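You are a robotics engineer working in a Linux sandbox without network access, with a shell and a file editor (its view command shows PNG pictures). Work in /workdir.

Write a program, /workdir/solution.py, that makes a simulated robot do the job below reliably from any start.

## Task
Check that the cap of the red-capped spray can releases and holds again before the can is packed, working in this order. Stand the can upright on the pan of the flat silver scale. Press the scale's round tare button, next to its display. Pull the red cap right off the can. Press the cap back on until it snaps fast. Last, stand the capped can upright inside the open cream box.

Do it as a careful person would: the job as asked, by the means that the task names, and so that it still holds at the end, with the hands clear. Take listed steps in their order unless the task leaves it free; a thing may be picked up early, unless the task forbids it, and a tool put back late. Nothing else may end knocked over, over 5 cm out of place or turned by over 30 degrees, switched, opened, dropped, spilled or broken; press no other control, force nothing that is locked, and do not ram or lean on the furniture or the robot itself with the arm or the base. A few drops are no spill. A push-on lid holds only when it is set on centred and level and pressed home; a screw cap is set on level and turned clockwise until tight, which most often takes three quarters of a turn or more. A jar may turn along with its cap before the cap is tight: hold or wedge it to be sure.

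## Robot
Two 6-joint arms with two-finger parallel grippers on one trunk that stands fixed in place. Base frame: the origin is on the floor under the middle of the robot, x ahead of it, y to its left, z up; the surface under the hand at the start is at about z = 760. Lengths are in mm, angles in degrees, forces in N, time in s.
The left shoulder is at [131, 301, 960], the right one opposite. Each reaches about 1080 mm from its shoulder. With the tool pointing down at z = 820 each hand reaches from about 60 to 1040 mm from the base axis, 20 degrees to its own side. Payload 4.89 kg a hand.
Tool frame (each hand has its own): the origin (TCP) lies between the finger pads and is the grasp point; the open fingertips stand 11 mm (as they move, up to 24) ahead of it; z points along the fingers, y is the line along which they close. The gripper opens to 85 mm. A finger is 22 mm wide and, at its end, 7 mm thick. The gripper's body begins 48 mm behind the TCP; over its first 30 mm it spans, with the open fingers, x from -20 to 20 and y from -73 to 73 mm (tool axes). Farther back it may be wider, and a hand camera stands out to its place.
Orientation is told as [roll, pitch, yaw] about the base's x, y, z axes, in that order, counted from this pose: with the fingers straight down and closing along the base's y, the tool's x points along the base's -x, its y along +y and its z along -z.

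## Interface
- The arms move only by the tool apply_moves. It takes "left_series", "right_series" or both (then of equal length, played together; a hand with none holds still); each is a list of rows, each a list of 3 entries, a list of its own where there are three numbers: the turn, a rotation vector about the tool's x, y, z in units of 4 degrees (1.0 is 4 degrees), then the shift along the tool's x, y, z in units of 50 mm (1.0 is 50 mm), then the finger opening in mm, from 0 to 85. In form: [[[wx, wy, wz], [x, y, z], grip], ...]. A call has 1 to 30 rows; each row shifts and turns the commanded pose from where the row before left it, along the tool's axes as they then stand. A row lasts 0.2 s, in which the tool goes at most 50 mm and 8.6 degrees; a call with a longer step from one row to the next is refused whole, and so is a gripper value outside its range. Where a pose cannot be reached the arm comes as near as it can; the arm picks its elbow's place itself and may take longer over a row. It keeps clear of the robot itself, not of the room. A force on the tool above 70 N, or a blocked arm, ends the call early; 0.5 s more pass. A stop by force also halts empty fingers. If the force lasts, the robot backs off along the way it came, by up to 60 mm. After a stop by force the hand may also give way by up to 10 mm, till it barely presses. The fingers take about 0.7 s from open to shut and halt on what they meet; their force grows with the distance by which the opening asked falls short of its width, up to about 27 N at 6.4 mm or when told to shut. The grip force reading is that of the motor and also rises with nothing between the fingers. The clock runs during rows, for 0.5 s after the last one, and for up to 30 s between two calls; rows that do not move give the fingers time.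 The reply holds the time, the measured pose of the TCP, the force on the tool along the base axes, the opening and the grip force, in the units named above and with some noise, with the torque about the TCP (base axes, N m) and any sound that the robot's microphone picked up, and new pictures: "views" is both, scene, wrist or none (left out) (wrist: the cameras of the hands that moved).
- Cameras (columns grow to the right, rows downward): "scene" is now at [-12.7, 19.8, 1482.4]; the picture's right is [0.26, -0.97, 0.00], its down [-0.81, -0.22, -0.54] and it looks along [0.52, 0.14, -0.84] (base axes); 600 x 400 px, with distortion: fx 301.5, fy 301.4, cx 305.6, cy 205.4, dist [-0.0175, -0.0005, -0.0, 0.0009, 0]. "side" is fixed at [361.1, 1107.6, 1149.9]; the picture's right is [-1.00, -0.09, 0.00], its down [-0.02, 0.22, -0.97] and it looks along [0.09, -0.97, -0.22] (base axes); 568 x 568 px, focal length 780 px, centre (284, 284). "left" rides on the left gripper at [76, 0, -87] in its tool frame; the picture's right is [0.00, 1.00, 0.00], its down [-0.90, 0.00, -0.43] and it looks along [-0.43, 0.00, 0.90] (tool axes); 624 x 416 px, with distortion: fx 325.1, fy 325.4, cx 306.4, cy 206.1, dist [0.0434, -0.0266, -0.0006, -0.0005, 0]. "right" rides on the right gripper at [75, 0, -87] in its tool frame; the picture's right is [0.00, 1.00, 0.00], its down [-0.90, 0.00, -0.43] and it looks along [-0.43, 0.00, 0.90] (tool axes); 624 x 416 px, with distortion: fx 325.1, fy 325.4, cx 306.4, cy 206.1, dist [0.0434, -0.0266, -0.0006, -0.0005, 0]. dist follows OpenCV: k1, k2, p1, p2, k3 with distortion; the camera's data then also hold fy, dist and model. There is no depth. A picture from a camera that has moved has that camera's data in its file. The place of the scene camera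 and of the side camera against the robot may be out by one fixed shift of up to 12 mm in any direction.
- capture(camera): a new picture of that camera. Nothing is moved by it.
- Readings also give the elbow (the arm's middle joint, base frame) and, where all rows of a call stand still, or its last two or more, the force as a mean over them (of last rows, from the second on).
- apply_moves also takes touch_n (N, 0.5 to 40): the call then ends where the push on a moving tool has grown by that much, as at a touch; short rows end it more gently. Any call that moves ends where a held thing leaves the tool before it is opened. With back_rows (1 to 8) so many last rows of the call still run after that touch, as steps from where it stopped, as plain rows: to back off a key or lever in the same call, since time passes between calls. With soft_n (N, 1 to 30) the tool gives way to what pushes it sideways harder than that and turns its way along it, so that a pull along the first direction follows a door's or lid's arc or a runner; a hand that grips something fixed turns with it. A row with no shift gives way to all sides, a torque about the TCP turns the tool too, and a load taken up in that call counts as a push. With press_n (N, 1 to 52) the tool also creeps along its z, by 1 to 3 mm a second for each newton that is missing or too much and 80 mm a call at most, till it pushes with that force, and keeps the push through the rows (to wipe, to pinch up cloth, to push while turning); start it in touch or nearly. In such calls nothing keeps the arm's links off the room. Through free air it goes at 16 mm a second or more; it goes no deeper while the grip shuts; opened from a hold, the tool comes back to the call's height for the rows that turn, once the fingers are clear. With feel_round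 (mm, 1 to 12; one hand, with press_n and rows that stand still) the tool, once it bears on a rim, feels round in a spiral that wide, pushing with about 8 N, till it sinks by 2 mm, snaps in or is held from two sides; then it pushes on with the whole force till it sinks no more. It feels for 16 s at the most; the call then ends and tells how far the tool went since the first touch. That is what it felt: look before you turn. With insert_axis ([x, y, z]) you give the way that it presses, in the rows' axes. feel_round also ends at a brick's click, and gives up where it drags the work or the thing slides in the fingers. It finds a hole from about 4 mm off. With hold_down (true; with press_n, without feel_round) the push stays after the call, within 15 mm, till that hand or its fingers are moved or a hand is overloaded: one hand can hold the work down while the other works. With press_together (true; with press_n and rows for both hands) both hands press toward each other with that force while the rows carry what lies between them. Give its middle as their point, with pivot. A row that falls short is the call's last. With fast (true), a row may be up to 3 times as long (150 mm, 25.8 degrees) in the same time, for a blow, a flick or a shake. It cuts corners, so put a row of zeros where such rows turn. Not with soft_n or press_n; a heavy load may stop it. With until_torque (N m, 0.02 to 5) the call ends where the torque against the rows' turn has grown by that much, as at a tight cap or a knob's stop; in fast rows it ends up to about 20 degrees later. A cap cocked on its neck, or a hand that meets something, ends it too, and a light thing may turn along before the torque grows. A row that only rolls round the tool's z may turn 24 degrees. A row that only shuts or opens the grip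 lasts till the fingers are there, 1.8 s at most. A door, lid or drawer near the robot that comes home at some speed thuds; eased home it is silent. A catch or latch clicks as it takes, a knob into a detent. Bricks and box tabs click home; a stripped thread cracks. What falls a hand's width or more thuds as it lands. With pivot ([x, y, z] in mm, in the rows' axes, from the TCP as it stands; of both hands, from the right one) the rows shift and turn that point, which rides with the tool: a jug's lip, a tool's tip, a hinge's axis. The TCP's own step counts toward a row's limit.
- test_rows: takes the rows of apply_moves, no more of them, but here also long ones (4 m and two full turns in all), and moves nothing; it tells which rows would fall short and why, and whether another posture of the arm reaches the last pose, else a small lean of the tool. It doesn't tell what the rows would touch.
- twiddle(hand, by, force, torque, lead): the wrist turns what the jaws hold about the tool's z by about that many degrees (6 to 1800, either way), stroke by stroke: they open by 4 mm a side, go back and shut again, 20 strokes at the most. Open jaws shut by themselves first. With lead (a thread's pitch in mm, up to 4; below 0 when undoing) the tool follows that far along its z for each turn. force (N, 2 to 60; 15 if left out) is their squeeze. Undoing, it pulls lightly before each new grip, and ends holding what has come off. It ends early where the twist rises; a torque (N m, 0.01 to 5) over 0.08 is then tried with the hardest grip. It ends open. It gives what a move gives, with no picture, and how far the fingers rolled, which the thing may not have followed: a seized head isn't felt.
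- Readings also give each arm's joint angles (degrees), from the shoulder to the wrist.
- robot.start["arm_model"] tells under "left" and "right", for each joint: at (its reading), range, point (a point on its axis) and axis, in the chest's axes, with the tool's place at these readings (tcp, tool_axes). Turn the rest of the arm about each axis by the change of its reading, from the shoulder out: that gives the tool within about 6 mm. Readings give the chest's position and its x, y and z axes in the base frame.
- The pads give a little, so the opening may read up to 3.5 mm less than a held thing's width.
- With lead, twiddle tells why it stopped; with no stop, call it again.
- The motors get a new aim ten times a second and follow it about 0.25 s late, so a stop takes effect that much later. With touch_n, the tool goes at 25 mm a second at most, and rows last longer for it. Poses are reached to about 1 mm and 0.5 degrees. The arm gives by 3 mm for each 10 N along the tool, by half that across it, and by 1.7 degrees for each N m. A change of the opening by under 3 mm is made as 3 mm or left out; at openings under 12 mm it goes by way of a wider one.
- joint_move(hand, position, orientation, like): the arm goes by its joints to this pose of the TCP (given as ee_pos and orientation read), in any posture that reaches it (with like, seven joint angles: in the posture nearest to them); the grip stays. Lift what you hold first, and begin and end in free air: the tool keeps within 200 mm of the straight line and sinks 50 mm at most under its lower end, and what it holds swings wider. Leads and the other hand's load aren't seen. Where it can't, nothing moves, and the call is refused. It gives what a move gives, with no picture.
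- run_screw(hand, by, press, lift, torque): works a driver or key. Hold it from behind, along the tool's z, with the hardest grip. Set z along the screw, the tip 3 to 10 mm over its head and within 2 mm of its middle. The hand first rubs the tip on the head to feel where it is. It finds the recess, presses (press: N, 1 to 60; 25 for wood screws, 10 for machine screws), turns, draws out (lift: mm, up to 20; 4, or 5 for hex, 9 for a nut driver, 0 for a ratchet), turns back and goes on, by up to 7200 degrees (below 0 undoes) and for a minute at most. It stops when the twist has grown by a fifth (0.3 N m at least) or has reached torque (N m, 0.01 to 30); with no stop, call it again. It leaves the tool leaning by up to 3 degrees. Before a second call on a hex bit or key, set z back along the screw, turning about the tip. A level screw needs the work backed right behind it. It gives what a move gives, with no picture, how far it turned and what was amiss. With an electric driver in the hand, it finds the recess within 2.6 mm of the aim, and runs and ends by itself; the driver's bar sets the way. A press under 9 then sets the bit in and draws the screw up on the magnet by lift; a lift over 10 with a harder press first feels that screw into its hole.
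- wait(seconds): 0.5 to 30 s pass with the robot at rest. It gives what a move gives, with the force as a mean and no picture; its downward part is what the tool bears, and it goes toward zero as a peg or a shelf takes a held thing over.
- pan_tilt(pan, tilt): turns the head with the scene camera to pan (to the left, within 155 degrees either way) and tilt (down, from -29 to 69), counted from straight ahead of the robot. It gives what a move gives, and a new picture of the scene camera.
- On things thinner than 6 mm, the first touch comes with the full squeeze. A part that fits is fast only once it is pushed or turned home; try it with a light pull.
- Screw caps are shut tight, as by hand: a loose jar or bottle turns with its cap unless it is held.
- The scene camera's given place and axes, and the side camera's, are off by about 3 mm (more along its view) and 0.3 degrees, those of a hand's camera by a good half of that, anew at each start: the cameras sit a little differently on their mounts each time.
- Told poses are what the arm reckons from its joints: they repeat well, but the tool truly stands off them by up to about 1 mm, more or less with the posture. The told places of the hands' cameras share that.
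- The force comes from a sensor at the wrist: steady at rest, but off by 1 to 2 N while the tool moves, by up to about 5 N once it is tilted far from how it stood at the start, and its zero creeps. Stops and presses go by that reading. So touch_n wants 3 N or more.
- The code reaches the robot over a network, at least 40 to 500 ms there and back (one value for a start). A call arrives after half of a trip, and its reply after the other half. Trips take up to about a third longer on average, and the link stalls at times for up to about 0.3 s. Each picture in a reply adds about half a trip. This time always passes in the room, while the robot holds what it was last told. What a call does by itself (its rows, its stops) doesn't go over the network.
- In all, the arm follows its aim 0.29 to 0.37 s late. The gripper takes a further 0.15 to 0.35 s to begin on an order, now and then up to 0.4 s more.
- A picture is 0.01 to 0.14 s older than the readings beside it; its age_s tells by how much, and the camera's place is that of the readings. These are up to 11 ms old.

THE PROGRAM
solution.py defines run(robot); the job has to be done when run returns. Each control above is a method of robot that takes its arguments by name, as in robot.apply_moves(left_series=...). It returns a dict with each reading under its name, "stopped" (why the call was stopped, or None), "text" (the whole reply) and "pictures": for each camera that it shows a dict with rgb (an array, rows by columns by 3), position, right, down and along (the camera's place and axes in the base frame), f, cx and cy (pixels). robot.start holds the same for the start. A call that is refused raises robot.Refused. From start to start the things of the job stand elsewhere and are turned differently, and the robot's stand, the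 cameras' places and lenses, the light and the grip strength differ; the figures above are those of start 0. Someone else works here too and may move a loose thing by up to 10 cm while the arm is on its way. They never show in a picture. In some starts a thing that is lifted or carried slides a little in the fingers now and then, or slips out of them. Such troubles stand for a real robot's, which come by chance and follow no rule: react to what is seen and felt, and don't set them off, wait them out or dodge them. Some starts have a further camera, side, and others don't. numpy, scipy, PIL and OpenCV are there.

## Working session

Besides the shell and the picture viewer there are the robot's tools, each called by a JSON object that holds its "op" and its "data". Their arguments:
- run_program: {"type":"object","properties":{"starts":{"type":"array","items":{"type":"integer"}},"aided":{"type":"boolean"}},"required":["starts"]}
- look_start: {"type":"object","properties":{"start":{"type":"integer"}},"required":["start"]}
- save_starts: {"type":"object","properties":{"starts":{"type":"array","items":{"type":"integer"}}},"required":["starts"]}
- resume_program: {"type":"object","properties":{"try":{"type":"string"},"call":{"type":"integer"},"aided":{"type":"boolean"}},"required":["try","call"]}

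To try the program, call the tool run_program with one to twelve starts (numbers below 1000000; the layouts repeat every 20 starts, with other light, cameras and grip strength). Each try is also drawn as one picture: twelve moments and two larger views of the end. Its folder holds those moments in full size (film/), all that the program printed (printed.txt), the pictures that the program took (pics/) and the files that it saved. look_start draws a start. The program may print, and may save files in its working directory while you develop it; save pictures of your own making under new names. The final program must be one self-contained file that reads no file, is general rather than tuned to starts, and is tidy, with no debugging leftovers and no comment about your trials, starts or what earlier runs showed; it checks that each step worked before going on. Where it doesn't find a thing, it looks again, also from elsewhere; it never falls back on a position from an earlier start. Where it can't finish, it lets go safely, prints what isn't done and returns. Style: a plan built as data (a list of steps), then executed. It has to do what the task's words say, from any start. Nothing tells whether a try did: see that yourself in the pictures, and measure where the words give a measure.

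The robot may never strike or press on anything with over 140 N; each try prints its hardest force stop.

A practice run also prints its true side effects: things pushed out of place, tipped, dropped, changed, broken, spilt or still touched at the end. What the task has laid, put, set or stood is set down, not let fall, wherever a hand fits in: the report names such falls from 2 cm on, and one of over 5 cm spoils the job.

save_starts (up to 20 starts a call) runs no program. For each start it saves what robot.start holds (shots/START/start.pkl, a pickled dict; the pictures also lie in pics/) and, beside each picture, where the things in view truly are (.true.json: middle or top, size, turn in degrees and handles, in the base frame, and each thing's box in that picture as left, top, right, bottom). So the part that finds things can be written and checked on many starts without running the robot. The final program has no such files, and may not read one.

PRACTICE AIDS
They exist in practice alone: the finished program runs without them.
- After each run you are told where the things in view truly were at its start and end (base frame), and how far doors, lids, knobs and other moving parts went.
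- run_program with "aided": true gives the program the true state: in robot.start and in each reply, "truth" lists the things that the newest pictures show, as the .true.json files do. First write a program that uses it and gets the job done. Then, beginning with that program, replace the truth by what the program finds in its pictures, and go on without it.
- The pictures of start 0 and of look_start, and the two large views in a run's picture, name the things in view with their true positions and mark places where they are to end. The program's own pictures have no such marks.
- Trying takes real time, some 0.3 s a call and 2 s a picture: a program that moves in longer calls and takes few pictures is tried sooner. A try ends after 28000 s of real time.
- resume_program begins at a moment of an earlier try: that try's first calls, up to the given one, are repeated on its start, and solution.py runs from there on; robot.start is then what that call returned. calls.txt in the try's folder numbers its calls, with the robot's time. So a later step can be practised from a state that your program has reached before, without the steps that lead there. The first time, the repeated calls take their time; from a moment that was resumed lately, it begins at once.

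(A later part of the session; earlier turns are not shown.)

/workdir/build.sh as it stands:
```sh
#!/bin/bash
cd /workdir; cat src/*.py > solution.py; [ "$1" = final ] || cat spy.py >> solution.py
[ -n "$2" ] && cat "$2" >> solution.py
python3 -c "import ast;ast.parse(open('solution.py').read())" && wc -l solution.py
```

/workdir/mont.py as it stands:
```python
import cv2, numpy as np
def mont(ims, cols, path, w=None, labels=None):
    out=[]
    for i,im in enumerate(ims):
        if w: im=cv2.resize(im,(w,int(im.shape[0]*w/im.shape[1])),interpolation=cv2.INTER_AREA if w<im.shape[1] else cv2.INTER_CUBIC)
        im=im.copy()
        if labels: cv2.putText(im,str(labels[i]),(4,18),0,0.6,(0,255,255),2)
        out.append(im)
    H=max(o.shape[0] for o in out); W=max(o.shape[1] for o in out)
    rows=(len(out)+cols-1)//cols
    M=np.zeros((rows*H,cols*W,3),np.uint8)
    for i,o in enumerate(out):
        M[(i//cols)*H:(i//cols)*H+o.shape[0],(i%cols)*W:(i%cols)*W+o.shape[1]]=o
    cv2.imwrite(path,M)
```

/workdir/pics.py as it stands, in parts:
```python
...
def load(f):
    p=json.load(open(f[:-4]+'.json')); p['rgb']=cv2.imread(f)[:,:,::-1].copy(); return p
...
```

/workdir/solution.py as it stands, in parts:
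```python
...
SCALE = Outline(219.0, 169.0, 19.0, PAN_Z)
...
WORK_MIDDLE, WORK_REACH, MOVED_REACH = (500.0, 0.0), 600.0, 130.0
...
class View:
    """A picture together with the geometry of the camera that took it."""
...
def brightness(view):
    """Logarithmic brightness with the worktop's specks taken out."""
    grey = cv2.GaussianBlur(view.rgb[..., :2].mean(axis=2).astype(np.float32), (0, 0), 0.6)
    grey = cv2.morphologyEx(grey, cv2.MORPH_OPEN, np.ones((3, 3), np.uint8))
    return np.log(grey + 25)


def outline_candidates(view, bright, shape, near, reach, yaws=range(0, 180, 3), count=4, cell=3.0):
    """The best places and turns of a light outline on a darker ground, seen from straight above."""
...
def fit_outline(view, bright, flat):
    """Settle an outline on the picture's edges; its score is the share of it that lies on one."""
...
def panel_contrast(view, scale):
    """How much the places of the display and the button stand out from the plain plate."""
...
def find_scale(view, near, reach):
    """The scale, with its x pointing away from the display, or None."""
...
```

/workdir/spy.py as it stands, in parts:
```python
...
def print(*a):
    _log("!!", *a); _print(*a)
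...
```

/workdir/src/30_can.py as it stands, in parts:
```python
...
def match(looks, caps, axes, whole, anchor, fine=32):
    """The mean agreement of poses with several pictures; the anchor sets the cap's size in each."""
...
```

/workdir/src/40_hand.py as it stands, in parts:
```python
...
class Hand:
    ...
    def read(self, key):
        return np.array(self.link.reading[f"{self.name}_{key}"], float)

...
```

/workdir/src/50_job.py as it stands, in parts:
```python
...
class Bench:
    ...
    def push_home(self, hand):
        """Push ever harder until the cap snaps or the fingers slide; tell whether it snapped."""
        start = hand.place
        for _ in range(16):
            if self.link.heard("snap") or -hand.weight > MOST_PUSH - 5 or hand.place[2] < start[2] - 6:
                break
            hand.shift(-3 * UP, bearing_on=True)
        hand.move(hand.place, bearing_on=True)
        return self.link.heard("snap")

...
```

```bash
cd /workdir && python3 - <<'E'
import glob,re
for d in sorted(glob.glob('runs/03[01]_*')+glob.glob('runs/02[0-4]_*')):
    try: L=open(d+'/log.txt').read().splitlines()
    except: continue
    z0=None; out=[]
    for l in L:
        m=re.match(r'(\d+) \w+ (\w) (\S+) t\S+ (\[.*?\]) (\[.*?\]) F (\[.*?\])',l)
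        if not m: continue
        z=eval(m.group(4))[2]; f=eval(m.group(6))[2]
        if m.group(3).endswith('recap>push_home'): out.append(f"{z0-z:.1f}/{f:.0f}"+('*' if 'snap' in l else ''))
        else: z0=z
    if out: print(d[5:],' '.join(out[-7:]))
E
```

```text
024_start20 0.0/10 0.1/14 0.2/20 1.3/24* 1.2/0
024_start21 0.1/11 0.2/17 0.4/22 1.3/24* 1.3/0
024_start22 0.1/9 0.2/13 1.7/16* 1.6/3
024_start23 0.0/9 0.2/17 1.0/19* 0.9/0
024_start24 0.1/12 1.4/14* 1.3/1
024_start25 0.1/8 0.1/12 1.0/16* 0.8/1
024_start26 0.1/8 0.2/13 1.7/16* 1.7/0
024_start28 0.2/9 0.5/12 4.2/12* 4.2/0
024_start29 0.1/12 0.1/17 1.5/18 2.9/22 4.5/25* 4.3/0
030_start1 0.3/9 0.3/13 2.4/15 4.1/17 8.5/16 8.1/1
030_start11 0.1/12 0.2/17 1.2/18* 1.1/0
030_start4 0.0/8 0.4/13 3.3/14* 3.2/1
030_start8 0.1/8 0.3/13 1.3/17* 0.9/0
031_start30 0.1/10 0.2/14 0.3/19 1.3/23* 1.2/0
031_start31 0.1/9 0.2/13 0.2/18 3.5/18 3.9/21 7.3/21* 7.2/2
031_start32 0.1/8 0.3/14 1.1/18* 1.0/-0
031_start33 0.1/10 0.2/14 0.6/18 4.3/18 5.4/21* 5.4/2
031_start34 0.0/7 0.2/13 1.6/16* 1.5/3
031_start35 0.0/9 0.1/11 1.0/16* 1.4/-0
031_start36 0.1/11 2.6/12 4.8/14* 4.8/2
031_start37 5.7/26 5.7/31 5.8/36 5.8/41 5.9/46 6.1/50 5.4/4
031_start38 0.1/11 0.2/16 0.3/21 1.4/24* 1.3/0
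031_start39 0.1/12 0.2/17 1.2/21* 1.1/1
```

```bash
cd /workdir && sed -i 's/hand.place\[2\] < start\[2\] - 6:/hand.place[2] < start[2] - 4.5:/' src/50_job.py && ./build.sh final && grep -n "start\[2\] - 4.5" solution.py && grep -nE "open\(|_log|truth|FAULT|Spy" solution.py; cp solution.py final_a.py
```

```text
1538 solution.py
1256:            if self.link.heard("snap") or -hand.weight > MOST_PUSH - 5 or hand.place[2] < start[2] - 4.5:
```

{"op": "run_program", "data": {"starts": [40,41,42,43,44,45,46,47,48,49]}}

```text
start 40: the program ran to its end; ended at 380 s after 196 calls; force stops 0; side effects: none; picture: runs/032_start40/film.png
truly, at the start (base frame, mm): penetrating oil can middle [307.0, 282.0, 841.0], turned -118.0 degrees; kitchen scale pan top [518.0, 320.0, 778.0], turned -90.0 degrees; kitchen scale tare button middle [414.0, 265.0, 779.0], slid to -0.0 (shut 0.0, open 2.0); A-marked box top [571.0, -222.0, 763.0], turned 172.0 degrees; A-marked box front latch middle [710.0, -241.0, 911.0], turned to 165.0 degrees (shut 0.0, open 165.0); grey latch tongue middle [720.0, -242.0, 904.0], turned to 0.0 degrees (shut 0.0, open 20.0); A-marked box middle [571.0, -222.0, 848.0], turned 172.0 degrees; A-marked box rear latch middle [432.0, -203.0, 911.0], turned to 165.0 degrees (shut 0.0, open 165.0); grey latch tongue middle [422.0, -202.0, 904.0], turned to 0.0 degrees (shut 0.0, open 20.0); lid middle [307.0, 282.0, 913.0], turned -118.0 degrees; collar grip middle [846.0, -412.0, 802.0], turned to -0.0 degrees (shut 0.0, open 40.0); collar grip middle [831.0, -383.0, 775.0], turned to -0.0 degrees (shut 0.0, open 40.0); spring collar middle [826.0, -420.0, 791.0], turned 163.0 degrees; kitchen scale middle [500.0, 320.0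, 769.0], turned -90.0 degrees; spring collar middle [827.0, -407.0, 771.0], turned -134.0 degrees; collar grip middle [887.0, -431.0, 782.0], turned to -0.0 degrees (shut 0.0, open 40.0)
truly, at the end (base frame, mm): penetrating oil can middle [573.0, -224.0, 844.0], turned -107.0 degrees; kitchen scale pan top [518.0, 320.0, 778.0], turned -90.0 degrees; kitchen scale tare button middle [414.0, 265.0, 779.0], slid to -0.0 (shut 0.0, open 2.0); A-marked box rear latch middle [432.0, -203.0, 911.0], turned to 165.0 degrees (shut 0.0, open 165.0); lid middle [573.0, -224.0, 916.0], turned -107.0 degrees; grey latch tongue middle [422.0, -202.0, 904.0], turned to 0.0 degrees (shut 0.0, open 20.0); kitchen scale middle [500.0, 320.0, 769.0], turned -90.0 degrees
truly, parts that move: kitchen scale tare button slides from 0 (shut) to 2 (open) mm: -0 at the start, -0 to 1.4 on the way, -0 at the end; A-marked box front latch turns from 0 (shut) to 165 (open) degrees: 165 at the start, 165 to 165 on the way, 165 at the end; grey latch tongue turns from 0 (shut) to 20 (open) degrees: 0 at the start, 0 to 0 on the way, 0 at the end; A-marked box rear latch turns from 0 (shut) to 165 (open) degrees: 165 at the start, 165 to 165 on the way, 165 at the end; grey latch tongue turns from 0 (shut) to 20 (open) degrees: 0 at the start, 0 to 0 on the way, 0 at the end; collar grip turns from 0 (shut) to 40 (open) degrees: -0 at the start, -0 to -0 on the way, -0 at the end; collar grip turns from 0 (shut) to 40 (open) degrees: -0 at the start, -0 to -0 on the way, -0 at the end; collar grip turns from 0 (shut) to 40 (open) degrees: -0 at the start, -0 to -0 on the way, -0 at the end
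stand the can in the box: the right hand lost what it held
stand the can in the box: the left hand lost what it held
Done: the capped can stands in the box.

start 41: the program ran to its end; ended at 220 s after 124 calls; force stops 0; side effects: none; picture: runs/032_start41/film.png
truly, at the start (base frame, mm): penetrating oil can middle [305.0, -101.0, 841.0], turned 124.0 degrees; kitchen scale pan top [518.0, 320.0, 778.0], turned -90.0 degrees; kitchen scale tare button middle [414.0, 265.0, 779.0], slid to -0.0 (shut 0.0, open 2.0); A-marked box top [552.0, -168.0, 763.0], turned 6.0 degrees; A-marked box rear latch middle [692.0, -152.0, 911.0], turned to 165.0 degrees (shut 0.0, open 165.0); grey latch tongue middle [701.0, -151.0, 904.0], turned to 0.0 degrees (shut 0.0, open 20.0); A-marked box front latch middle [412.0, -184.0, 911.0], turned to 165.0 degrees (shut 0.0, open 165.0); grey latch tongue middle [403.0, -185.0, 904.0], turned to 0.0 degrees (shut 0.0, open 20.0); A-marked box middle [552.0, -168.0, 848.0], turned 6.0 degrees; lid middle [305.0, -101.0, 913.0], turned 124.0 degrees; kitchen scale middle [500.0, 320.0, 769.0], turned -90.0 degrees; loading pin middle [840.0, 320.0, 855.0], turned -70.0 degrees
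truly, at the end (base frame, mm): penetrating oil can middle [553.0, -169.0, 844.0], turned -147.0 degrees; kitchen scale pan top [518.0, 320.0, 778.0], turned -90.0 degrees; kitchen scale tare button middle [414.0, 265.0, 779.0], slid to -0.0 (shut 0.0, open 2.0); A-marked box front latch middle [412.0, -184.0, 911.0], turned to 165.0 degrees (shut 0.0, open 165.0); grey latch tongue middle [403.0, -185.0, 904.0], turned to 0.0 degrees (shut 0.0, open 20.0); kitchen scale middle [500.0, 320.0, 769.0], turned -90.0 degrees
truly, parts that move: kitchen scale tare button slides from 0 (shut) to 2 (open) mm: -0 at the start, -0 to 1.5 on the way, -0 at the end; A-marked box rear latch turns from 0 (shut) to 165 (open) degrees: 165 at the start, 165 to 165 on the way, 165 at the end; grey latch tongue turns from 0 (shut) to 20 (open) degrees: 0 at the start, 0 to 0 on the way, 0 at the end; A-marked box front latch turns from 0 (shut) to 165 (open) degrees: 165 at the start, 165 to 165 on the way, 165 at the end; grey latch tongue turns from 0 (shut) to 20 (open) degrees: 0 at the start, 0 to 0 on the way, 0 at the end; grey latch tongue turns from 0 (shut) to 20 (open) degrees: 0 at the start, 0 to 0 on the way, 0 at the end; grey strap end turns from 0 (shut) to 33 (open) degrees: -0 at the start, -0 to -0 on the way, -0 at the end; collar grip turns from 0 (shut) to 40 (open) degrees: -0 at the start, -0 to -0 on the way, -0 at the end
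Done: the capped can stands in the box.

start 42: the program ran to its end; ended at 242 s after 122 calls; force stops 0; side effects: none; picture: runs/032_start42/film.png
truly, at the start (base frame, mm): penetrating oil can middle [426.0, -62.0, 841.0], turned 4.0 degrees; kitchen scale pan top [518.0, 270.0, 778.0], turned -90.0 degrees; kitchen scale tare button middle [414.0, 215.0, 779.0], slid to -0.0 (shut 0.0, open 2.0); A-marked box top [531.0, -390.0, 763.0], turned 98.0 degrees; A-marked box rear latch middle [511.0, -251.0, 911.0], turned to 165.0 degrees (shut 0.0, open 165.0); grey latch tongue middle [509.0, -241.0, 904.0], turned to 0.0 degrees (shut 0.0, open 20.0); lid middle [426.0, -62.0, 913.0], turned 4.0 degrees; A-marked box middle [531.0, -390.0, 848.0], turned 98.0 degrees; kitchen scale middle [500.0, 270.0, 769.0], turned -90.0 degrees; A-marked box front latch middle [551.0, -529.0, 911.0], turned to 165.0 degrees (shut 0.0, open 165.0); loading pin middle [840.0, 270.0, 855.0], turned -70.0 degrees; grey latch tongue middle [553.0, -539.0, 904.0], turned to 0.0 degrees (shut 0.0, open 20.0)
truly, at the end (base frame, mm): penetrating oil can middle [532.0, -392.0, 844.0], turned 8.0 degrees; kitchen scale pan top [518.0, 270.0, 778.0], turned -90.0 degrees; kitchen scale tare button middle [414.0, 215.0, 779.0], slid to -0.0 (shut 0.0, open 2.0); A-marked box front latch middle [551.0, -529.0, 911.0], turned to 165.0 degrees (shut 0.0, open 165.0); grey latch tongue middle [553.0, -539.0, 904.0], turned to 0.0 degrees (shut 0.0, open 20.0); lid middle [532.0, -392.0, 916.0], turned 8.0 degrees; A-marked box middle [531.0, -390.0, 848.0], turned 98.0 degrees; A-marked box rear latch middle [511.0, -251.0, 911.0], turned to 165.0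 degrees (shut 0.0, open 165.0); grey latch tongue middle [509.0, -241.0, 904.0], turned to 0.0 degrees (shut 0.0, open 20.0)
truly, parts that move: kitchen scale tare button slides from 0 (shut) to 2 (open) mm: -0 at the start, -0 to 1.5 on the way, -0 at the end; A-marked box rear latch turns from 0 (shut) to 165 (open) degrees: 165 at the start, 165 to 165 on the way, 165 at the end; grey latch tongue turns from 0 (shut) to 20 (open) degrees: 0 at the start, 0 to 0 on the way, 0 at the end; A-marked box front latch turns from 0 (shut) to 165 (open) degrees: 165 at the start, 165 to 165 on the way, 165 at the end; grey latch tongue turns from 0 (shut) to 20 (open) degrees: 0 at the start, 0 to 0 on the way, 0 at the end; grey strap end turns from 0 (shut) to 33 (open) degrees: -0 at the start, -0 to -0 on the way, -0 at the end; A-marked box lid handle slides from 0 (shut) to 22 (open) mm: -0 at the start, -0 to -0 on the way, -0 at the end; grey latch tongue turns from 0 (shut) to 20 (open) degrees: 0 at the start, 0 to 0 on the way, 0 at the end
Done: the capped can stands in the box.

start 43: the program ran to its end; ended at 359 s after 155 calls; force stops 0; side effects: none; picture: runs/032_start43/film.png
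truly, at the start (base frame, mm): penetrating oil can middle [363.0, 116.0, 841.0], turned -39.0 degrees; kitchen scale pan top [518.0, 320.0, 778.0], turned -90.0 degrees; kitchen scale tare button middle [414.0, 265.0, 779.0], slid to -0.0 (shut 0.0, open 2.0); A-marked box top [467.0, -251.0, 763.0], turned -21.0 degrees; A-marked box front latch middle [335.0, -202.0, 911.0], turned to 165.0 degrees (shut 0.0, open 165.0); lid middle [363.0, 116.0, 913.0], turned -39.0 degrees; grey latch tongue middle [326.0, -198.0, 904.0], turned to 0.0 degrees (shut 0.0, open 20.0); kitchen scale middle [500.0, 320.0, 769.0], turned -90.0 degrees; A-marked box middle [467.0, -251.0, 848.0], turned -21.0 degrees; A-marked box rear latch middle [599.0, -300.0, 911.0], turned to 165.0 degrees (shut 0.0, open 165.0); grey latch tongue middle [608.0, -304.0, 904.0], turned to 0.0 degrees (shut 0.0, open 20.0)
truly, at the end (base frame, mm): penetrating oil can middle [556.0, 319.0, 859.0], turned -152.0 degrees; kitchen scale pan top [518.0, 320.0, 778.0], turned -90.0 degrees; kitchen scale tare button middle [414.0, 265.0, 779.0], slid to -0.0 (shut 0.0, open 2.0); lid middle [556.0, 319.0, 931.0], turned -152.0 degrees; kitchen scale middle [500.0, 320.0, 769.0], turned -90.0 degrees; loading pin middle [840.0, 320.0, 855.0], turned -70.0 degrees; A-marked box rear latch middle [599.0, -300.0, 911.0], turned to 165.0 degrees (shut 0.0, open 165.0); grey latch tongue middle [608.0, -304.0, 904.0], turned to 0.0 degrees (shut 0.0, open 20.0); 1.25 kg weight plate middle [878.0, 597.0, 785.0], turned 5.0 degrees; 2.5 kg weight plate middle [880.0, 600.0, 769.0], turned -65.0 degrees; A-marked box middle [467.0, -251.0, 848.0], turned -21.0 degrees; A-marked box front latch middle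 [335.0, -202.0, 911.0], turned to 165.0 degrees (shut 0.0, open 165.0); grey latch tongue middle [326.0, -198.0, 904.0], turned to 0.0 degrees (shut 0.0, open 20.0)
truly, parts that move: kitchen scale tare button slides from 0 (shut) to 2 (open) mm: -0 at the start, -0 to -0 on the way, -0 at the end; A-marked box front latch turns from 0 (shut) to 165 (open) degrees: 165 at the start, 165 to 165 on the way, 165 at the end; grey latch tongue turns from 0 (shut) to 20 (open) degrees: 0 at the start, 0 to 0 on the way, 0 at the end; A-marked box rear latch turns from 0 (shut) to 165 (open) degrees: 165 at the start, 165 to 165 on the way, 165 at the end; grey latch tongue turns from 0 (shut) to 20 (open) degrees: 0 at the start, 0 to 0 on the way, 0 at the end
stand the can on the scale's pan: the scale is not where it was seen
press the tare button: the left hand fell short of its aim
press the tare button: the left hand fell short of its aim
press the tare button: the left hand fell short of its aim
press the tare button: the left hand fell short of its aim
press the tare button: the left hand fell short of its aim
press the tare button: the left hand fell short of its aim
Not done: press the tare button; pull the cap off; press the cap back on; stand the can in the box

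start 44: the program ran to its end; ended at 236 s after 124 calls; force stops 0; side effects: none; picture: runs/032_start44/film.png
truly, at the start (base frame, mm): penetrating oil can middle [330.0, 68.0, 841.0], turned 92.0 degrees; kitchen scale pan top [568.0, 320.0, 778.0], turned -90.0 degrees; kitchen scale tare button middle [464.0, 265.0, 779.0], slid to -0.0 (shut 0.0, open 2.0); A-marked box top [523.0, -148.0, 763.0], turned -85.0 degrees; A-marked box front latch middle [510.0, -8.0, 911.0], turned to 165.0 degrees (shut 0.0, open 165.0); grey latch tongue middle [509.0, 2.0, 904.0], turned to 0.0 degrees (shut 0.0, open 20.0); A-marked box rear latch middle [536.0, -288.0, 911.0], turned to 165.0 degrees (shut 0.0, open 165.0); grey latch tongue middle [537.0, -298.0, 904.0], turned to 0.0 degrees (shut 0.0, open 20.0); A-marked box middle [523.0, -148.0, 848.0], turned -85.0 degrees; lid middle [330.0, 68.0, 913.0], turned 92.0 degrees; kitchen scale middle [550.0, 320.0, 769.0], turned -90.0 degrees
truly, at the end (base frame, mm): penetrating oil can middle [521.0, -151.0, 844.0], turned 94.0 degrees; kitchen scale pan top [568.0, 320.0, 778.0], turned -90.0 degrees; kitchen scale tare button middle [464.0, 265.0, 779.0], slid to -0.0 (shut 0.0, open 2.0); grey latch tongue middle [537.0, -298.0, 904.0], turned to 0.0 degrees (shut 0.0, open 20.0); A-marked box rear latch middle [536.0, -288.0, 911.0], turned to 165.0 degrees (shut 0.0, open 165.0)
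truly, parts that move: kitchen scale tare button slides from 0 (shut) to 2 (open) mm: -0 at the start, -0 to 1 on the way, -0 at the end; A-marked box front latch turns from 0 (shut) to 165 (open) degrees: 165 at the start, 165 to 165 on the way, 165 at the end; grey latch tongue turns from 0 (shut) to 20 (open) degrees: 0 at the start, 0 to 0 on the way, 0 at the end; A-marked box rear latch turns from 0 (shut) to 165 (open) degrees: 165 at the start, 165 to 165 on the way, 165 at the end; grey latch tongue turns from 0 (shut) to 20 (open) degrees: 0 at the start, 0 to 0 on the way, 0 at the end; grey latch tongue turns from 0 (shut) to 20 (open) degrees: 0 at the start, 0 to 0 on the way, 0 at the end; grey strap end turns from 0 (shut) to 33 (open) degrees: -0 at the start, -0 to -0 on the way, -0 at the end; collar grip turns from 0 (shut) to 40 (open) degrees: -0 at the start, -0 to -0 on the way, -0 at the end
Done: the capped can stands in the box.

start 45: the program ran to its end; ended at 281 s after 143 calls; force stops 0; side effects: none; picture: runs/032_start45/film.png
truly, at the start (base frame, mm): penetrating oil can middle [538.0, 94.0, 841.0], turned -7.0 degrees; kitchen scale pan top [568.0, 270.0, 778.0], turned -90.0 degrees; kitchen scale tare button middle [464.0, 215.0, 779.0], slid to -0.0 (shut 0.0, open 2.0); A-marked box top [520.0, -194.0, 763.0], turned 69.0 degrees; A-marked box rear latch middle [571.0, -63.0, 911.0], turned to 165.0 degrees (shut 0.0, open 165.0); grey latch tongue middle [575.0, -54.0, 904.0], turned to 0.0 degrees (shut 0.0, open 20.0); A-marked box middle [520.0, -194.0, 848.0], turned 69.0 degrees; A-marked box front latch middle [469.0, -325.0, 911.0], turned to 165.0 degrees (shut 0.0, open 165.0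); grey latch tongue middle [465.0, -334.0, 904.0], turned to 0.0 degrees (shut 0.0, open 20.0); lid middle [538.0, 94.0, 913.0], turned -7.0 degrees; kitchen scale middle [550.0, 270.0, 769.0], turned -90.0 degrees
truly, at the end (base frame, mm): penetrating oil can middle [520.0, -198.0, 844.0], turned -41.0 degrees; kitchen scale pan top [568.0, 270.0, 778.0], turned -90.0 degrees; kitchen scale tare button middle [464.0, 215.0, 779.0], slid to -0.0 (shut 0.0, open 2.0); grey latch tongue middle [465.0, -334.0, 904.0], turned to 0.0 degrees (shut 0.0, open 20.0); A-marked box front latch middle [469.0, -325.0, 911.0], turned to 165.0 degrees (shut 0.0, open 165.0); lid middle [520.0, -198.0, 916.0], turned -36.0 degrees
truly, parts that move: kitchen scale tare button slides from 0 (shut) to 2 (open) mm: -0 at the start, -0 to 1 on the way, -0 at the end; A-marked box rear latch turns from 0 (shut) to 165 (open) degrees: 165 at the start, 165 to 165 on the way, 165 at the end; grey latch tongue turns from 0 (shut) to 20 (open) degrees: 0 at the start, 0 to 0 on the way, 0 at the end; A-marked box front latch turns from 0 (shut) to 165 (open) degrees: 165 at the start, 165 to 165 on the way, 165 at the end; grey latch tongue turns from 0 (shut) to 20 (open) degrees: 0 at the start, 0 to 0 on the way, 0 at the end; grey latch tongue turns from 0 (shut) to 20 (open) degrees: 0 at the start, 0 to 0 on the way, 0 at the end; grey strap end turns from 0 (shut) to 33 (open) degrees: -0 at the start, -0 to -0 on the way, -0 at the end
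stand the can on the scale's pan: the left hand lost what it held
Done: the capped can stands in the box.

start 46: the program ran to its end; ended at 252 s after 127 calls; force stops 0; side effects: none; picture: runs/032_start46/film.png
truly, at the start (base frame, mm): penetrating oil can middle [350.0, -168.0, 841.0], turned 2.0 degrees; kitchen scale pan top [568.0, 220.0, 778.0], turned -90.0 degrees; kitchen scale tare button middle [464.0, 165.0, 779.0], slid to -0.0 (shut 0.0, open 2.0); A-marked box top [545.0, -383.0, 763.0], turned -29.0 degrees; A-marked box rear latch middle [669.0, -450.0, 911.0], turned to 165.0 degrees (shut 0.0, open 165.0); grey latch tongue middle [677.0, -455.0, 904.0], turned to 0.0 degrees (shut 0.0, open 20.0); A-marked box middle [545.0, -383.0, 848.0], turned -29.0 degrees; A-marked box front latch middle [421.0, -316.0, 911.0], turned to 165.0 degrees (shut 0.0, open 165.0); grey latch tongue middle [413.0, -311.0, 904.0], turned to 0.0 degrees (shut 0.0, open 20.0); lid middle [350.0, -168.0, 913.0], turned 2.0 degrees; kitchen scale middle [550.0, 220.0, 769.0], turned -90.0 degrees; collar grip middle [896.0, -512.0, 802.0], turned to -0.0 degrees (shut 0.0, open 40.0); collar grip middle [881.0, -483.0, 775.0], turned to -0.0 degrees (shut 0.0, open 40.0); spring collar middle [876.0, -520.0, 791.0], turned 163.0 degrees; spring collar middle [877.0, -507.0, 771.0], turned -134.0 degrees; collar grip middle [860.0, -601.0, 775.0], turned to -0.0 degrees (shut 0.0, open 40.0)
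truly, at the end (base frame, mm): penetrating oil can middle [543.0, -385.0, 844.0], turned 76.0 degrees; kitchen scale pan top [568.0, 220.0, 778.0], turned -90.0 degrees; kitchen scale tare button middle [464.0, 165.0, 779.0], slid to -0.0 (shut 0.0, open 2.0); lid middle [543.0, -385.0, 916.0], turned 74.0 degrees; A-marked box front latch middle [421.0, -316.0, 911.0], turned to 165.0 degrees (shut 0.0, open 165.0); grey latch tongue middle [413.0, -311.0, 904.0], turned to 0.0 degrees (shut 0.0, open 20.0); A-marked box rear latch middle [669.0, -450.0, 911.0], turned to 165.0 degrees (shut 0.0, open 165.0); grey latch tongue middle [677.0, -455.0, 904.0], turned to 0.0 degrees (shut 0.0, open 20.0); A-marked box middle [545.0, -383.0, 848.0], turned -28.0 degrees
truly, parts that move: kitchen scale tare button slides from 0 (shut) to 2 (open) mm: -0 at the start, -0 to 1.4 on the way, -0 at the end; A-marked box rear latch turns from 0 (shut) to 165 (open) degrees: 165 at the start, 165 to 165 on the way, 165 at the end; grey latch tongue turns from 0 (shut) to 20 (open) degrees: 0 at the start, 0 to 0 on the way, 0 at the end; A-marked box front latch turns from 0 (shut) to 165 (open) degrees: 165 at the start, 165 to 165 on the way, 165 at the end; grey latch tongue turns from 0 (shut) to 20 (open) degrees: 0 at the start, 0 to 0 on the way, 0 at the end; collar grip turns from 0 (shut) to 40 (open) degrees: -0 at the start, -0 to -0 on the way, -0 at the end; collar grip turns from 0 (shut) to 40 (open) degrees: -0 at the start, -0 to -0 on the way, -0 at the end; collar grip turns from 0 (shut) to 40 (open) degrees: -0 at the start, -0 to -0 on the way, -0 at the end
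Done: the capped can stands in the box.

start 47: the program ran to its end; ended at 240 s after 123 calls; force stops 0; side effects: none; picture: runs/032_start47/film.png
truly, at the start (base frame, mm): penetrating oil can middle [429.0, -51.0, 841.0], turned -145.0 degrees; kitchen scale pan top [518.0, 270.0, 778.0], turned -90.0 degrees; kitchen scale tare button middle [414.0, 215.0, 779.0], slid to -0.0 (shut 0.0, open 2.0); A-marked box top [523.0, -299.0, 763.0], turned 83.0 degrees; A-marked box rear latch middle [540.0, -160.0, 911.0], turned to 165.0 degrees (shut 0.0, open 165.0); grey latch tongue middle [542.0, -150.0, 904.0], turned to 0.0 degrees (shut 0.0, open 20.0); A-marked box front latch middle [506.0, -439.0, 911.0], turned to 165.0 degrees (shut 0.0, open 165.0); A-marked box middle [523.0, -299.0, 848.0], turned 83.0 degrees; grey latch tongue middle [504.0, -448.0, 904.0], turned to 0.0 degrees (shut 0.0, open 20.0); lid middle [429.0, -51.0, 913.0], turned -145.0 degrees; kitchen scale middle [500.0, 270.0, 769.0], turned -90.0 degrees; loading pin middle [840.0, 270.0, 855.0], turned -70.0 degrees
truly, at the end (base frame, mm): penetrating oil can middle [522.0, -301.0, 844.0], turned -156.0 degrees; kitchen scale pan top [518.0, 270.0, 778.0], turned -90.0 degrees; kitchen scale tare button middle [414.0, 215.0, 779.0], slid to -0.0 (shut 0.0, open 2.0); A-marked box front latch middle [506.0, -439.0, 911.0], turned to 165.0 degrees (shut 0.0, open 165.0); grey latch tongue middle [504.0, -448.0, 904.0], turned to 0.0 degrees (shut 0.0, open 20.0); lid middle [522.0, -301.0, 916.0], turned -154.0 degrees; A-marked box middle [523.0, -299.0, 848.0], turned 83.0 degrees
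truly, parts that move: kitchen scale tare button slides from 0 (shut) to 2 (open) mm: -0 at the start, -0 to 1.3 on the way, -0 at the end; A-marked box rear latch turns from 0 (shut) to 165 (open) degrees: 165 at the start, 165 to 165 on the way, 165 at the end; grey latch tongue turns from 0 (shut) to 20 (open) degrees: 0 at the start, 0 to 0 on the way, 0 at the end; A-marked box front latch turns from 0 (shut) to 165 (open) degrees: 165 at the start, 165 to 165 on the way, 165 at the end; grey latch tongue turns from 0 (shut) to 20 (open) degrees: 0 at the start, 0 to 0 on the way, 0 at the end; grey latch tongue turns from 0 (shut) to 20 (open) degrees: 0 at the start, 0 to 0 on the way, 0 at the end; grey strap end turns from 0 (shut) to 33 (open) degrees: -0 at the start, -0 to -0 on the way, -0 at the end; collar grip turns from 0 (shut) to 40 (open) degrees: -0 at the start, -0 to -0 on the way, -0 at the end
Done: the capped can stands in the box.

start 48: the program ran to its end; ended at 246 s after 127 calls; force stops 0; side effects: none; picture: runs/032_start48/film.png
truly, at the start (base frame, mm): penetrating oil can middle [296.0, 56.0, 841.0], turned 12.0 degrees; kitchen scale pan top [518.0, 220.0, 778.0], turned -90.0 degrees; kitchen scale tare button middle [414.0, 165.0, 779.0], slid to -0.0 (shut 0.0, open 2.0); A-marked box top [596.0, -349.0, 763.0], turned 99.0 degrees; A-marked box rear latch middle [574.0, -210.0, 911.0], turned to 165.0 degrees (shut 0.0, open 165.0); grey latch tongue middle [572.0, -201.0, 904.0], turned to 0.0 degrees (shut 0.0, open 20.0); kitchen scale middle [500.0, 220.0, 769.0], turned -90.0 degrees; lid middle [296.0, 56.0, 913.0], turned 12.0 degrees; A-marked box middle [596.0, -349.0, 848.0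], turned 99.0 degrees; A-marked box front latch middle [618.0, -488.0, 911.0], turned to 165.0 degrees (shut 0.0, open 165.0); grey latch tongue middle [620.0, -498.0, 904.0], turned to 0.0 degrees (shut 0.0, open 20.0); loading pin middle [840.0, 220.0, 855.0], turned -70.0 degrees
truly, at the end (base frame, mm): penetrating oil can middle [595.0, -344.0, 844.0], turned 22.0 degrees; kitchen scale pan top [518.0, 220.0, 778.0], turned -90.0 degrees; kitchen scale tare button middle [414.0, 165.0, 779.0], slid to -0.0 (shut 0.0, open 2.0); A-marked box front latch middle [618.0, -488.0, 911.0], turned to 165.0 degrees (shut 0.0, open 165.0); grey latch tongue middle [620.0, -498.0, 904.0], turned to 0.0 degrees (shut 0.0, open 20.0); lid middle [595.0, -344.0, 916.0], turned 22.0 degrees; A-marked box middle [596.0, -349.0, 848.0], turned 99.0 degrees; A-marked box rear latch middle [574.0, -210.0, 911.0], turned to 165.0 degrees (shut 0.0, open 165.0)
truly, parts that move: kitchen scale tare button slides from 0 (shut) to 2 (open) mm: -0 at the start, -0 to 1.5 on the way, -0 at the end; A-marked box rear latch turns from 0 (shut) to 165 (open) degrees: 165 at the start, 165 to 165 on the way, 165 at the end; grey latch tongue turns from 0 (shut) to 20 (open) degrees: 0 at the start, 0 to 0 on the way, 0 at the end; A-marked box front latch turns from 0 (shut) to 165 (open) degrees: 165 at the start, 165 to 165 on the way, 165 at the end; grey latch tongue turns from 0 (shut) to 20 (open) degrees: 0 at the start, 0 to 0 on the way, 0 at the end; grey latch tongue turns from 0 (shut) to 20 (open) degrees: 0 at the start, 0 to 0 on the way, 0 at the end; grey strap end turns from 0 (shut) to 33 (open) degrees: -0 at the start, -0 to -0 on the way, -0 at the end; A-marked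 box lid handle slides from 0 (shut) to 22 (open) mm: -0 at the start, -0 to -0 on the way, -0 at the end
Done: the capped can stands in the box.

start 49: the program ran to its end; ended at 220 s after 124 calls; force stops 0; side effects: none; picture: runs/032_start49/film.png
truly, at the start (base frame, mm): penetrating oil can middle [461.0, 63.0, 841.0], turned 117.0 degrees; kitchen scale pan top [518.0, 220.0, 778.0], turned -90.0 degrees; kitchen scale tare button middle [414.0, 165.0, 779.0], slid to -0.0 (shut 0.0, open 2.0); A-marked box top [545.0, -404.0, 763.0], turned -90.0 degrees; A-marked box front latch middle [544.0, -263.0, 911.0], turned to 165.0 degrees (shut 0.0, open 165.0); grey latch tongue middle [544.0, -254.0, 904.0], turned to 0.0 degrees (shut 0.0, open 20.0); A-marked box middle [545.0, -404.0, 848.0], turned -90.0 degrees; lid middle [461.0, 63.0, 913.0], turned 117.0 degrees; kitchen scale middle [500.0, 220.0, 769.0], turned -90.0 degrees; loading pin middle [840.0, 220.0, 855.0], turned -70.0 degrees; A-marked box rear latch middle [546.0, -545.0, 911.0], turned to 165.0 degrees (shut 0.0, open 165.0); grey latch tongue middle [546.0, -554.0, 904.0], turned to 0.0 degrees (shut 0.0, open 20.0); grey strap end middle [877.0, -206.0, 771.0], turned to -0.0 degrees (shut 0.0, open 33.0); A-marked box lid handle middle [912.0, -226.0, 771.0], slid to -0.0 (shut 0.0, open 22.0); A-marked box lid middle [912.0, -226.0, 768.0], turned -30.0 degrees; grey strap end middle [947.0, -246.0, 771.0], turned to -0.0 degrees (shut 0.0, open 33.0)
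truly, at the end (base frame, mm): penetrating oil can middle [543.0, -405.0, 844.0], turned 104.0 degrees; kitchen scale pan top [518.0, 220.0, 778.0], turned -90.0 degrees; kitchen scale tare button middle [414.0, 165.0, 779.0], slid to -0.0 (shut 0.0, open 2.0); A-marked box rear latch middle [546.0, -545.0, 911.0], turned to 165.0 degrees (shut 0.0, open 165.0); grey latch tongue middle [546.0, -554.0, 904.0], turned to 0.0 degrees (shut 0.0, open 20.0); lid middle [543.0, -405.0, 916.0], turned 104.0 degrees; A-marked box middle [545.0, -404.0, 848.0], turned -90.0 degrees; A-marked box front latch middle [544.0, -263.0, 911.0], turned to 165.0 degrees (shut 0.0, open 165.0); grey latch tongue middle [544.0, -254.0, 904.0], turned to 0.0 degrees (shut 0.0, open 20.0)
truly, parts that move: kitchen scale tare button slides from 0 (shut) to 2 (open) mm: -0 at the start, -0 to 1.5 on the way, -0 at the end; A-marked box front latch turns from 0 (shut) to 165 (open) degrees: 165 at the start, 165 to 165 on the way, 165 at the end; grey latch tongue turns from 0 (shut) to 20 (open) degrees: 0 at the start, 0 to 0 on the way, 0 at the end; A-marked box rear latch turns from 0 (shut) to 165 (open) degrees: 165 at the start, 165 to 165 on the way, 165 at the end; grey latch tongue turns from 0 (shut) to 20 (open) degrees: 0 at the start, 0 to 0 on the way, 0 at the end; grey strap end turns from 0 (shut) to 33 (open) degrees: -0 at the start, -0 to -0 on the way, -0 at the end; A-marked box lid handle slides from 0 (shut) to 22 (open) mm: -0 at the start, -0 to -0 on the way, -0 at the end; grey strap end turns from 0 (shut) to 33 (open) degrees: -0 at the start, -0 to -0 on the way, -0 at the end
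Done: the capped can stands in the box.
```

```bash
cd /workdir; cmp solution.py final_a.py && echo same; ls runs/032_start43 runs/032_start43/pics | head -70; cat pics.py | head -40
```

```text
same
runs/032_start43:
calls.txt
film
film.png
pics
printed.txt
solution.py

runs/032_start43/pics:
000_left.json
000_left.png
000_right.json
000_right.png
000_scene.json
000_scene.png
000_side.json
000_side.png
001_scene.json
001_scene.png
005_left.json
005_left.png
009_left.json
009_left.png
011_left.json
011_left.png
017_left.json
017_left.png
020_left.json
020_left.png
022_left.json
022_left.png
025_left.json
025_left.png
028_left.json
028_left.png
030_left.json
030_left.png
034_left.json
034_left.png
039_left.json
039_left.png
043_scene.json
043_scene.png
045_left.json
045_left.png
049_left.json
049_left.png
051_left.json
051_left.png
058_left.json
058_left.png
061_left.json
061_left.png
063_left.json
063_left.png
066_left.json
066_left.png
070_left.json
070_left.png
074_left.json
074_left.png
079_left.json
079_left.png
083_left.json
083_left.png
085_left.json
085_left.png
089_left.json
089_left.png
095_left.json
import glob,json,re,os,sys
import numpy as np, cv2
from mont import mont
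def load(f):
    p=json.load(open(f[:-4]+'.json')); p['rgb']=cv2.imread(f)[:,:,::-1].copy(); return p
def pictures(run):
    """call number -> dict(file, line, truth)"""
    fs=[f for f in sorted(glob.glob(f'runs/{run}/pics/*.png')) if not os.path.basename(f).startswith('000_')]
    out={}; k=0
    for l in open(f'runs/{run}/log.txt'):
        m=re.match(r'(\d+) (\w+) (\w) (\S+)',l)
        if m and (m.group(2) in('capt','pan_') or 'picture' in m.group(4)) and k<len(fs):
            d=dict(file=fs[k],line=l,where=m.group(4)); k+=1
            t=re.search(r'\|\| can (\[.*?\]) (\S+) lid (\[.*?\]) (\S+) box (\[.*?\]) (\S+)',l)
            if t: d.update(can=np.array(eval(t.group(1))),can_tilt=eval(t.group(2)),lid=np.array(eval(t.group(3))),lid_tilt=eval(t.group(4)),box=eval(t.group(5)))
            out[int(m.group(1))]=d
    return out
if __name__=='__main__':
    P=pictures(sys.argv[1]); cols=int(sys.argv[2]); w=int(sys.argv[3]); ns=[int(x) for x in sys.argv[4:]]
    mont([cv2.imread(P[n]['file']) for n in ns],cols,'v/m.png',w=w,labels=ns)
```

View /workdir/runs/032_start43/film.png

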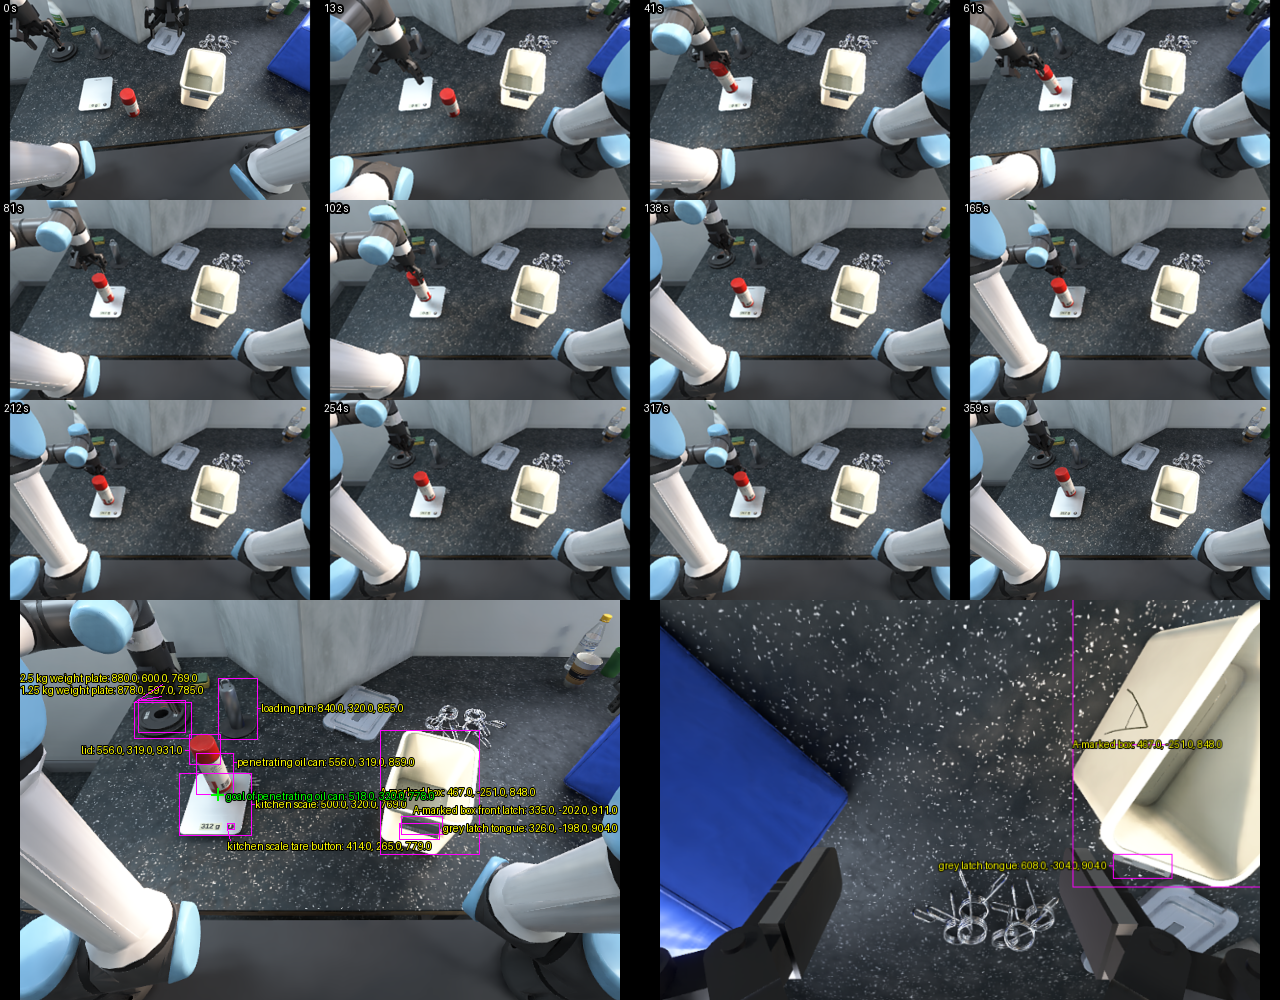

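```bash
cd /workdir && cat > t_43.py <<'E'
import glob,sys,cv2
from solution import *
from pics import load
from mont import mont
d='runs/032_start43/pics/'
ims=[];labs=[]
for f in sorted(glob.glob(d+'*.png'))[4:30]:
    v=View(load(f)); b=brightness(v); o=[]
    for g in outline_candidates(v,b,SCALE,(500,320),MOVED_REACH):
        fl=fit_outline(v,b,g)
        if fl.score>0.45: o.append('(%.0f %.0f %.0f s%.2f p%.2f/%.2f)'%(*fl[:3],fl.score,panel_contrast(v,fl),panel_contrast(v,fl._replace(yaw=fl.yaw-180))))
    s=find_scale(v,(500,320),MOVED_REACH)
    print(f[len(d):-4],v.origin.round(),'->',s and np.round(s[:3]),' '.join(o))
    ims.append(cv2.imread(f)); labs.append(f[len(d):-4])
mont(ims[:20],5,'v/m.png',w=380,labels=labs[:20])
E
python3 t_43.py; cat runs/032_start43/printed.txt | head -3
```

```text
001_scene [ -13.   -8. 1480.] -> [501. 312.  -0.] (501 312 -0 s1.00 p1.38/0.03) (532 313 0 s0.64 p0.00/1.01) (475 336 89 s0.47 p0.03/0.16) (559 313 0 s0.48 p0.00/0.03)
005_left [ 339.  313. 1117.] -> [477. 320.  -0.] (500 320 -0 s0.99 p0.17/0.08) (518 320 -0 s0.59 p0.08/0.22) (477 320 -0 s0.58 p0.32/0.05) (435 320 -0 s0.46 p0.00/0.00)
009_left [ 301.  259. 1167.] -> [499. 320.  -0.] (499 320 -0 s1.00 p0.49/0.01) (517 320 -0 s0.61 p0.03/0.23) (478 320 -0 s0.58 p0.13/0.05) (542 320 -0 s0.48 p0.01/0.95)
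011_left [ 215.  174. 1167.] -> [499. 320.  -0.] (499 320 -0 s0.71 p1.37/0.00)
017_left [ 308.  169. 1072.] -> None 
020_left [309. 169. 997.] -> None 
022_left [310. 169. 997.] -> None 
025_left [ 309.  169. 1065.] -> None 
028_left [ 420.  320. 1066.] -> None (499 320 -0 s0.54 p0.21/0.19) (499 320 -0 s0.54 p0.21/0.19)
030_left [ 442.  320. 1064.] -> None (499 320 -0 s0.50 p0.10/1.00) (512 320 -0 s0.51 p0.14/0.39)
034_left [ 442.  320. 1016.] -> None (528 320 -0 s0.52 p0.08/0.00) (520 320 -0 s0.49 p0.10/0.11) (505 320 -0 s0.47 p0.51/0.30) (522 320 -0 s0.51 p0.09/0.07)
039_left [ 338.  318. 1117.] -> None (499 319 -0 s0.85 p0.24/0.20) (456 320 -0 s0.53 p0.07/0.34) (474 344 90 s0.49 p0.14/0.09) (474 295 90 s0.47 p0.00/0.00)
043_scene [  -7.   -0. 1486.] -> [501. 312.  -0.] (501 312 -0 s0.90 p1.31/0.14) (534 312 -0 s0.61 p0.00/0.21) (476 336 89 s0.46 p0.16/0.18) (460 312 -1 s0.49 p1.24/1.85)
045_left [ 339.  312. 1117.] -> [ 499.  320. -180.] (499 320 -0 s0.85 p0.23/0.42) (456 320 -0 s0.54 p0.06/0.37) (474 344 90 s0.48 p0.19/0.12) (474 295 90 s0.47 p0.00/0.00)
049_left [ 386.  409. 1167.] -> [499. 320.   0.] (499 320 0 s0.82 p0.60/0.08) (435 320 0 s0.47 p0.00/0.00) (520 320 0 s0.51 p0.09/1.39)
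051_left [ 361.  293. 1166.] -> [ 520.  320. -180.] (499 320 -0 s0.84 p0.20/0.07) (520 320 -0 s0.59 p0.07/0.87) (557 320 -0 s0.50 p0.54/0.10) (575 319 180 s0.46 p0.32/0.05)
058_left [ 438.  338. 1090.] -> [ 499.  320. -180.] (499 320 0 s0.54 p0.15/0.48) (520 320 -0 s0.52 p0.10/0.62) (566 320 -0 s0.48 p0.03/0.11) (499 320 -0 s0.55 p0.14/0.48)
061_left [ 439.  339. 1015.] -> None (516 320 0 s0.50 p0.08/0.92) (499 320 0 s0.51 p0.15/0.68)
063_left [ 439.  339. 1015.] -> None (525 320 -0 s0.47 p0.07/1.08) (499 320 0 s0.48 p0.54/0.60)
066_left [ 439.  338. 1065.] -> None (499 320 -0 s0.52 p0.50/0.31) (480 320 -0 s0.46 p0.00/0.03) (516 320 -0 s0.49 p0.19/1.00)
070_left [ 555.  316. 1064.] -> None (446 321 0 s0.47 p0.49/0.00) (485 321 -0 s0.53 p0.89/0.06) (501 321 -0 s0.53 p0.47/0.02) (517 321 -0 s0.46 p0.00/0.00)
074_left [ 555.  316. 1015.] -> None (483 320 -0 s0.53 p0.21/0.09) (481 320 -0 s0.51 p0.18/0.07) (511 320 -0 s0.48 p0.17/0.00)
079_left [ 659.  314. 1117.] -> [ 533.  321. -180.] (500 321 -0 s0.86 p0.22/0.01) (533 321 -0 s0.61 p0.06/1.37) (477 321 -0 s0.56 p0.06/0.00)
083_left [ 354.  412. 1168.] -> [499. 320.   0.] (499 320 0 s0.81 p0.97/0.89) (520 320 0 s0.49 p0.92/1.47)
085_left [ 327.  294. 1167.] -> [520. 319.  -0.] (499 319 -0 s0.84 p0.28/0.24) (520 319 -0 s0.59 p1.02/0.14) (550 319 -0 s0.50 p0.05/0.36) (464 319 -0 s0.52 p0.97/1.00)
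089_left [693. 375. 938.] -> None 
stand the can on the scale's pan: the scale is not where it was seen
press the tare button: the left hand fell short of its aim
press the tare button: the left hand fell short of its aim
```

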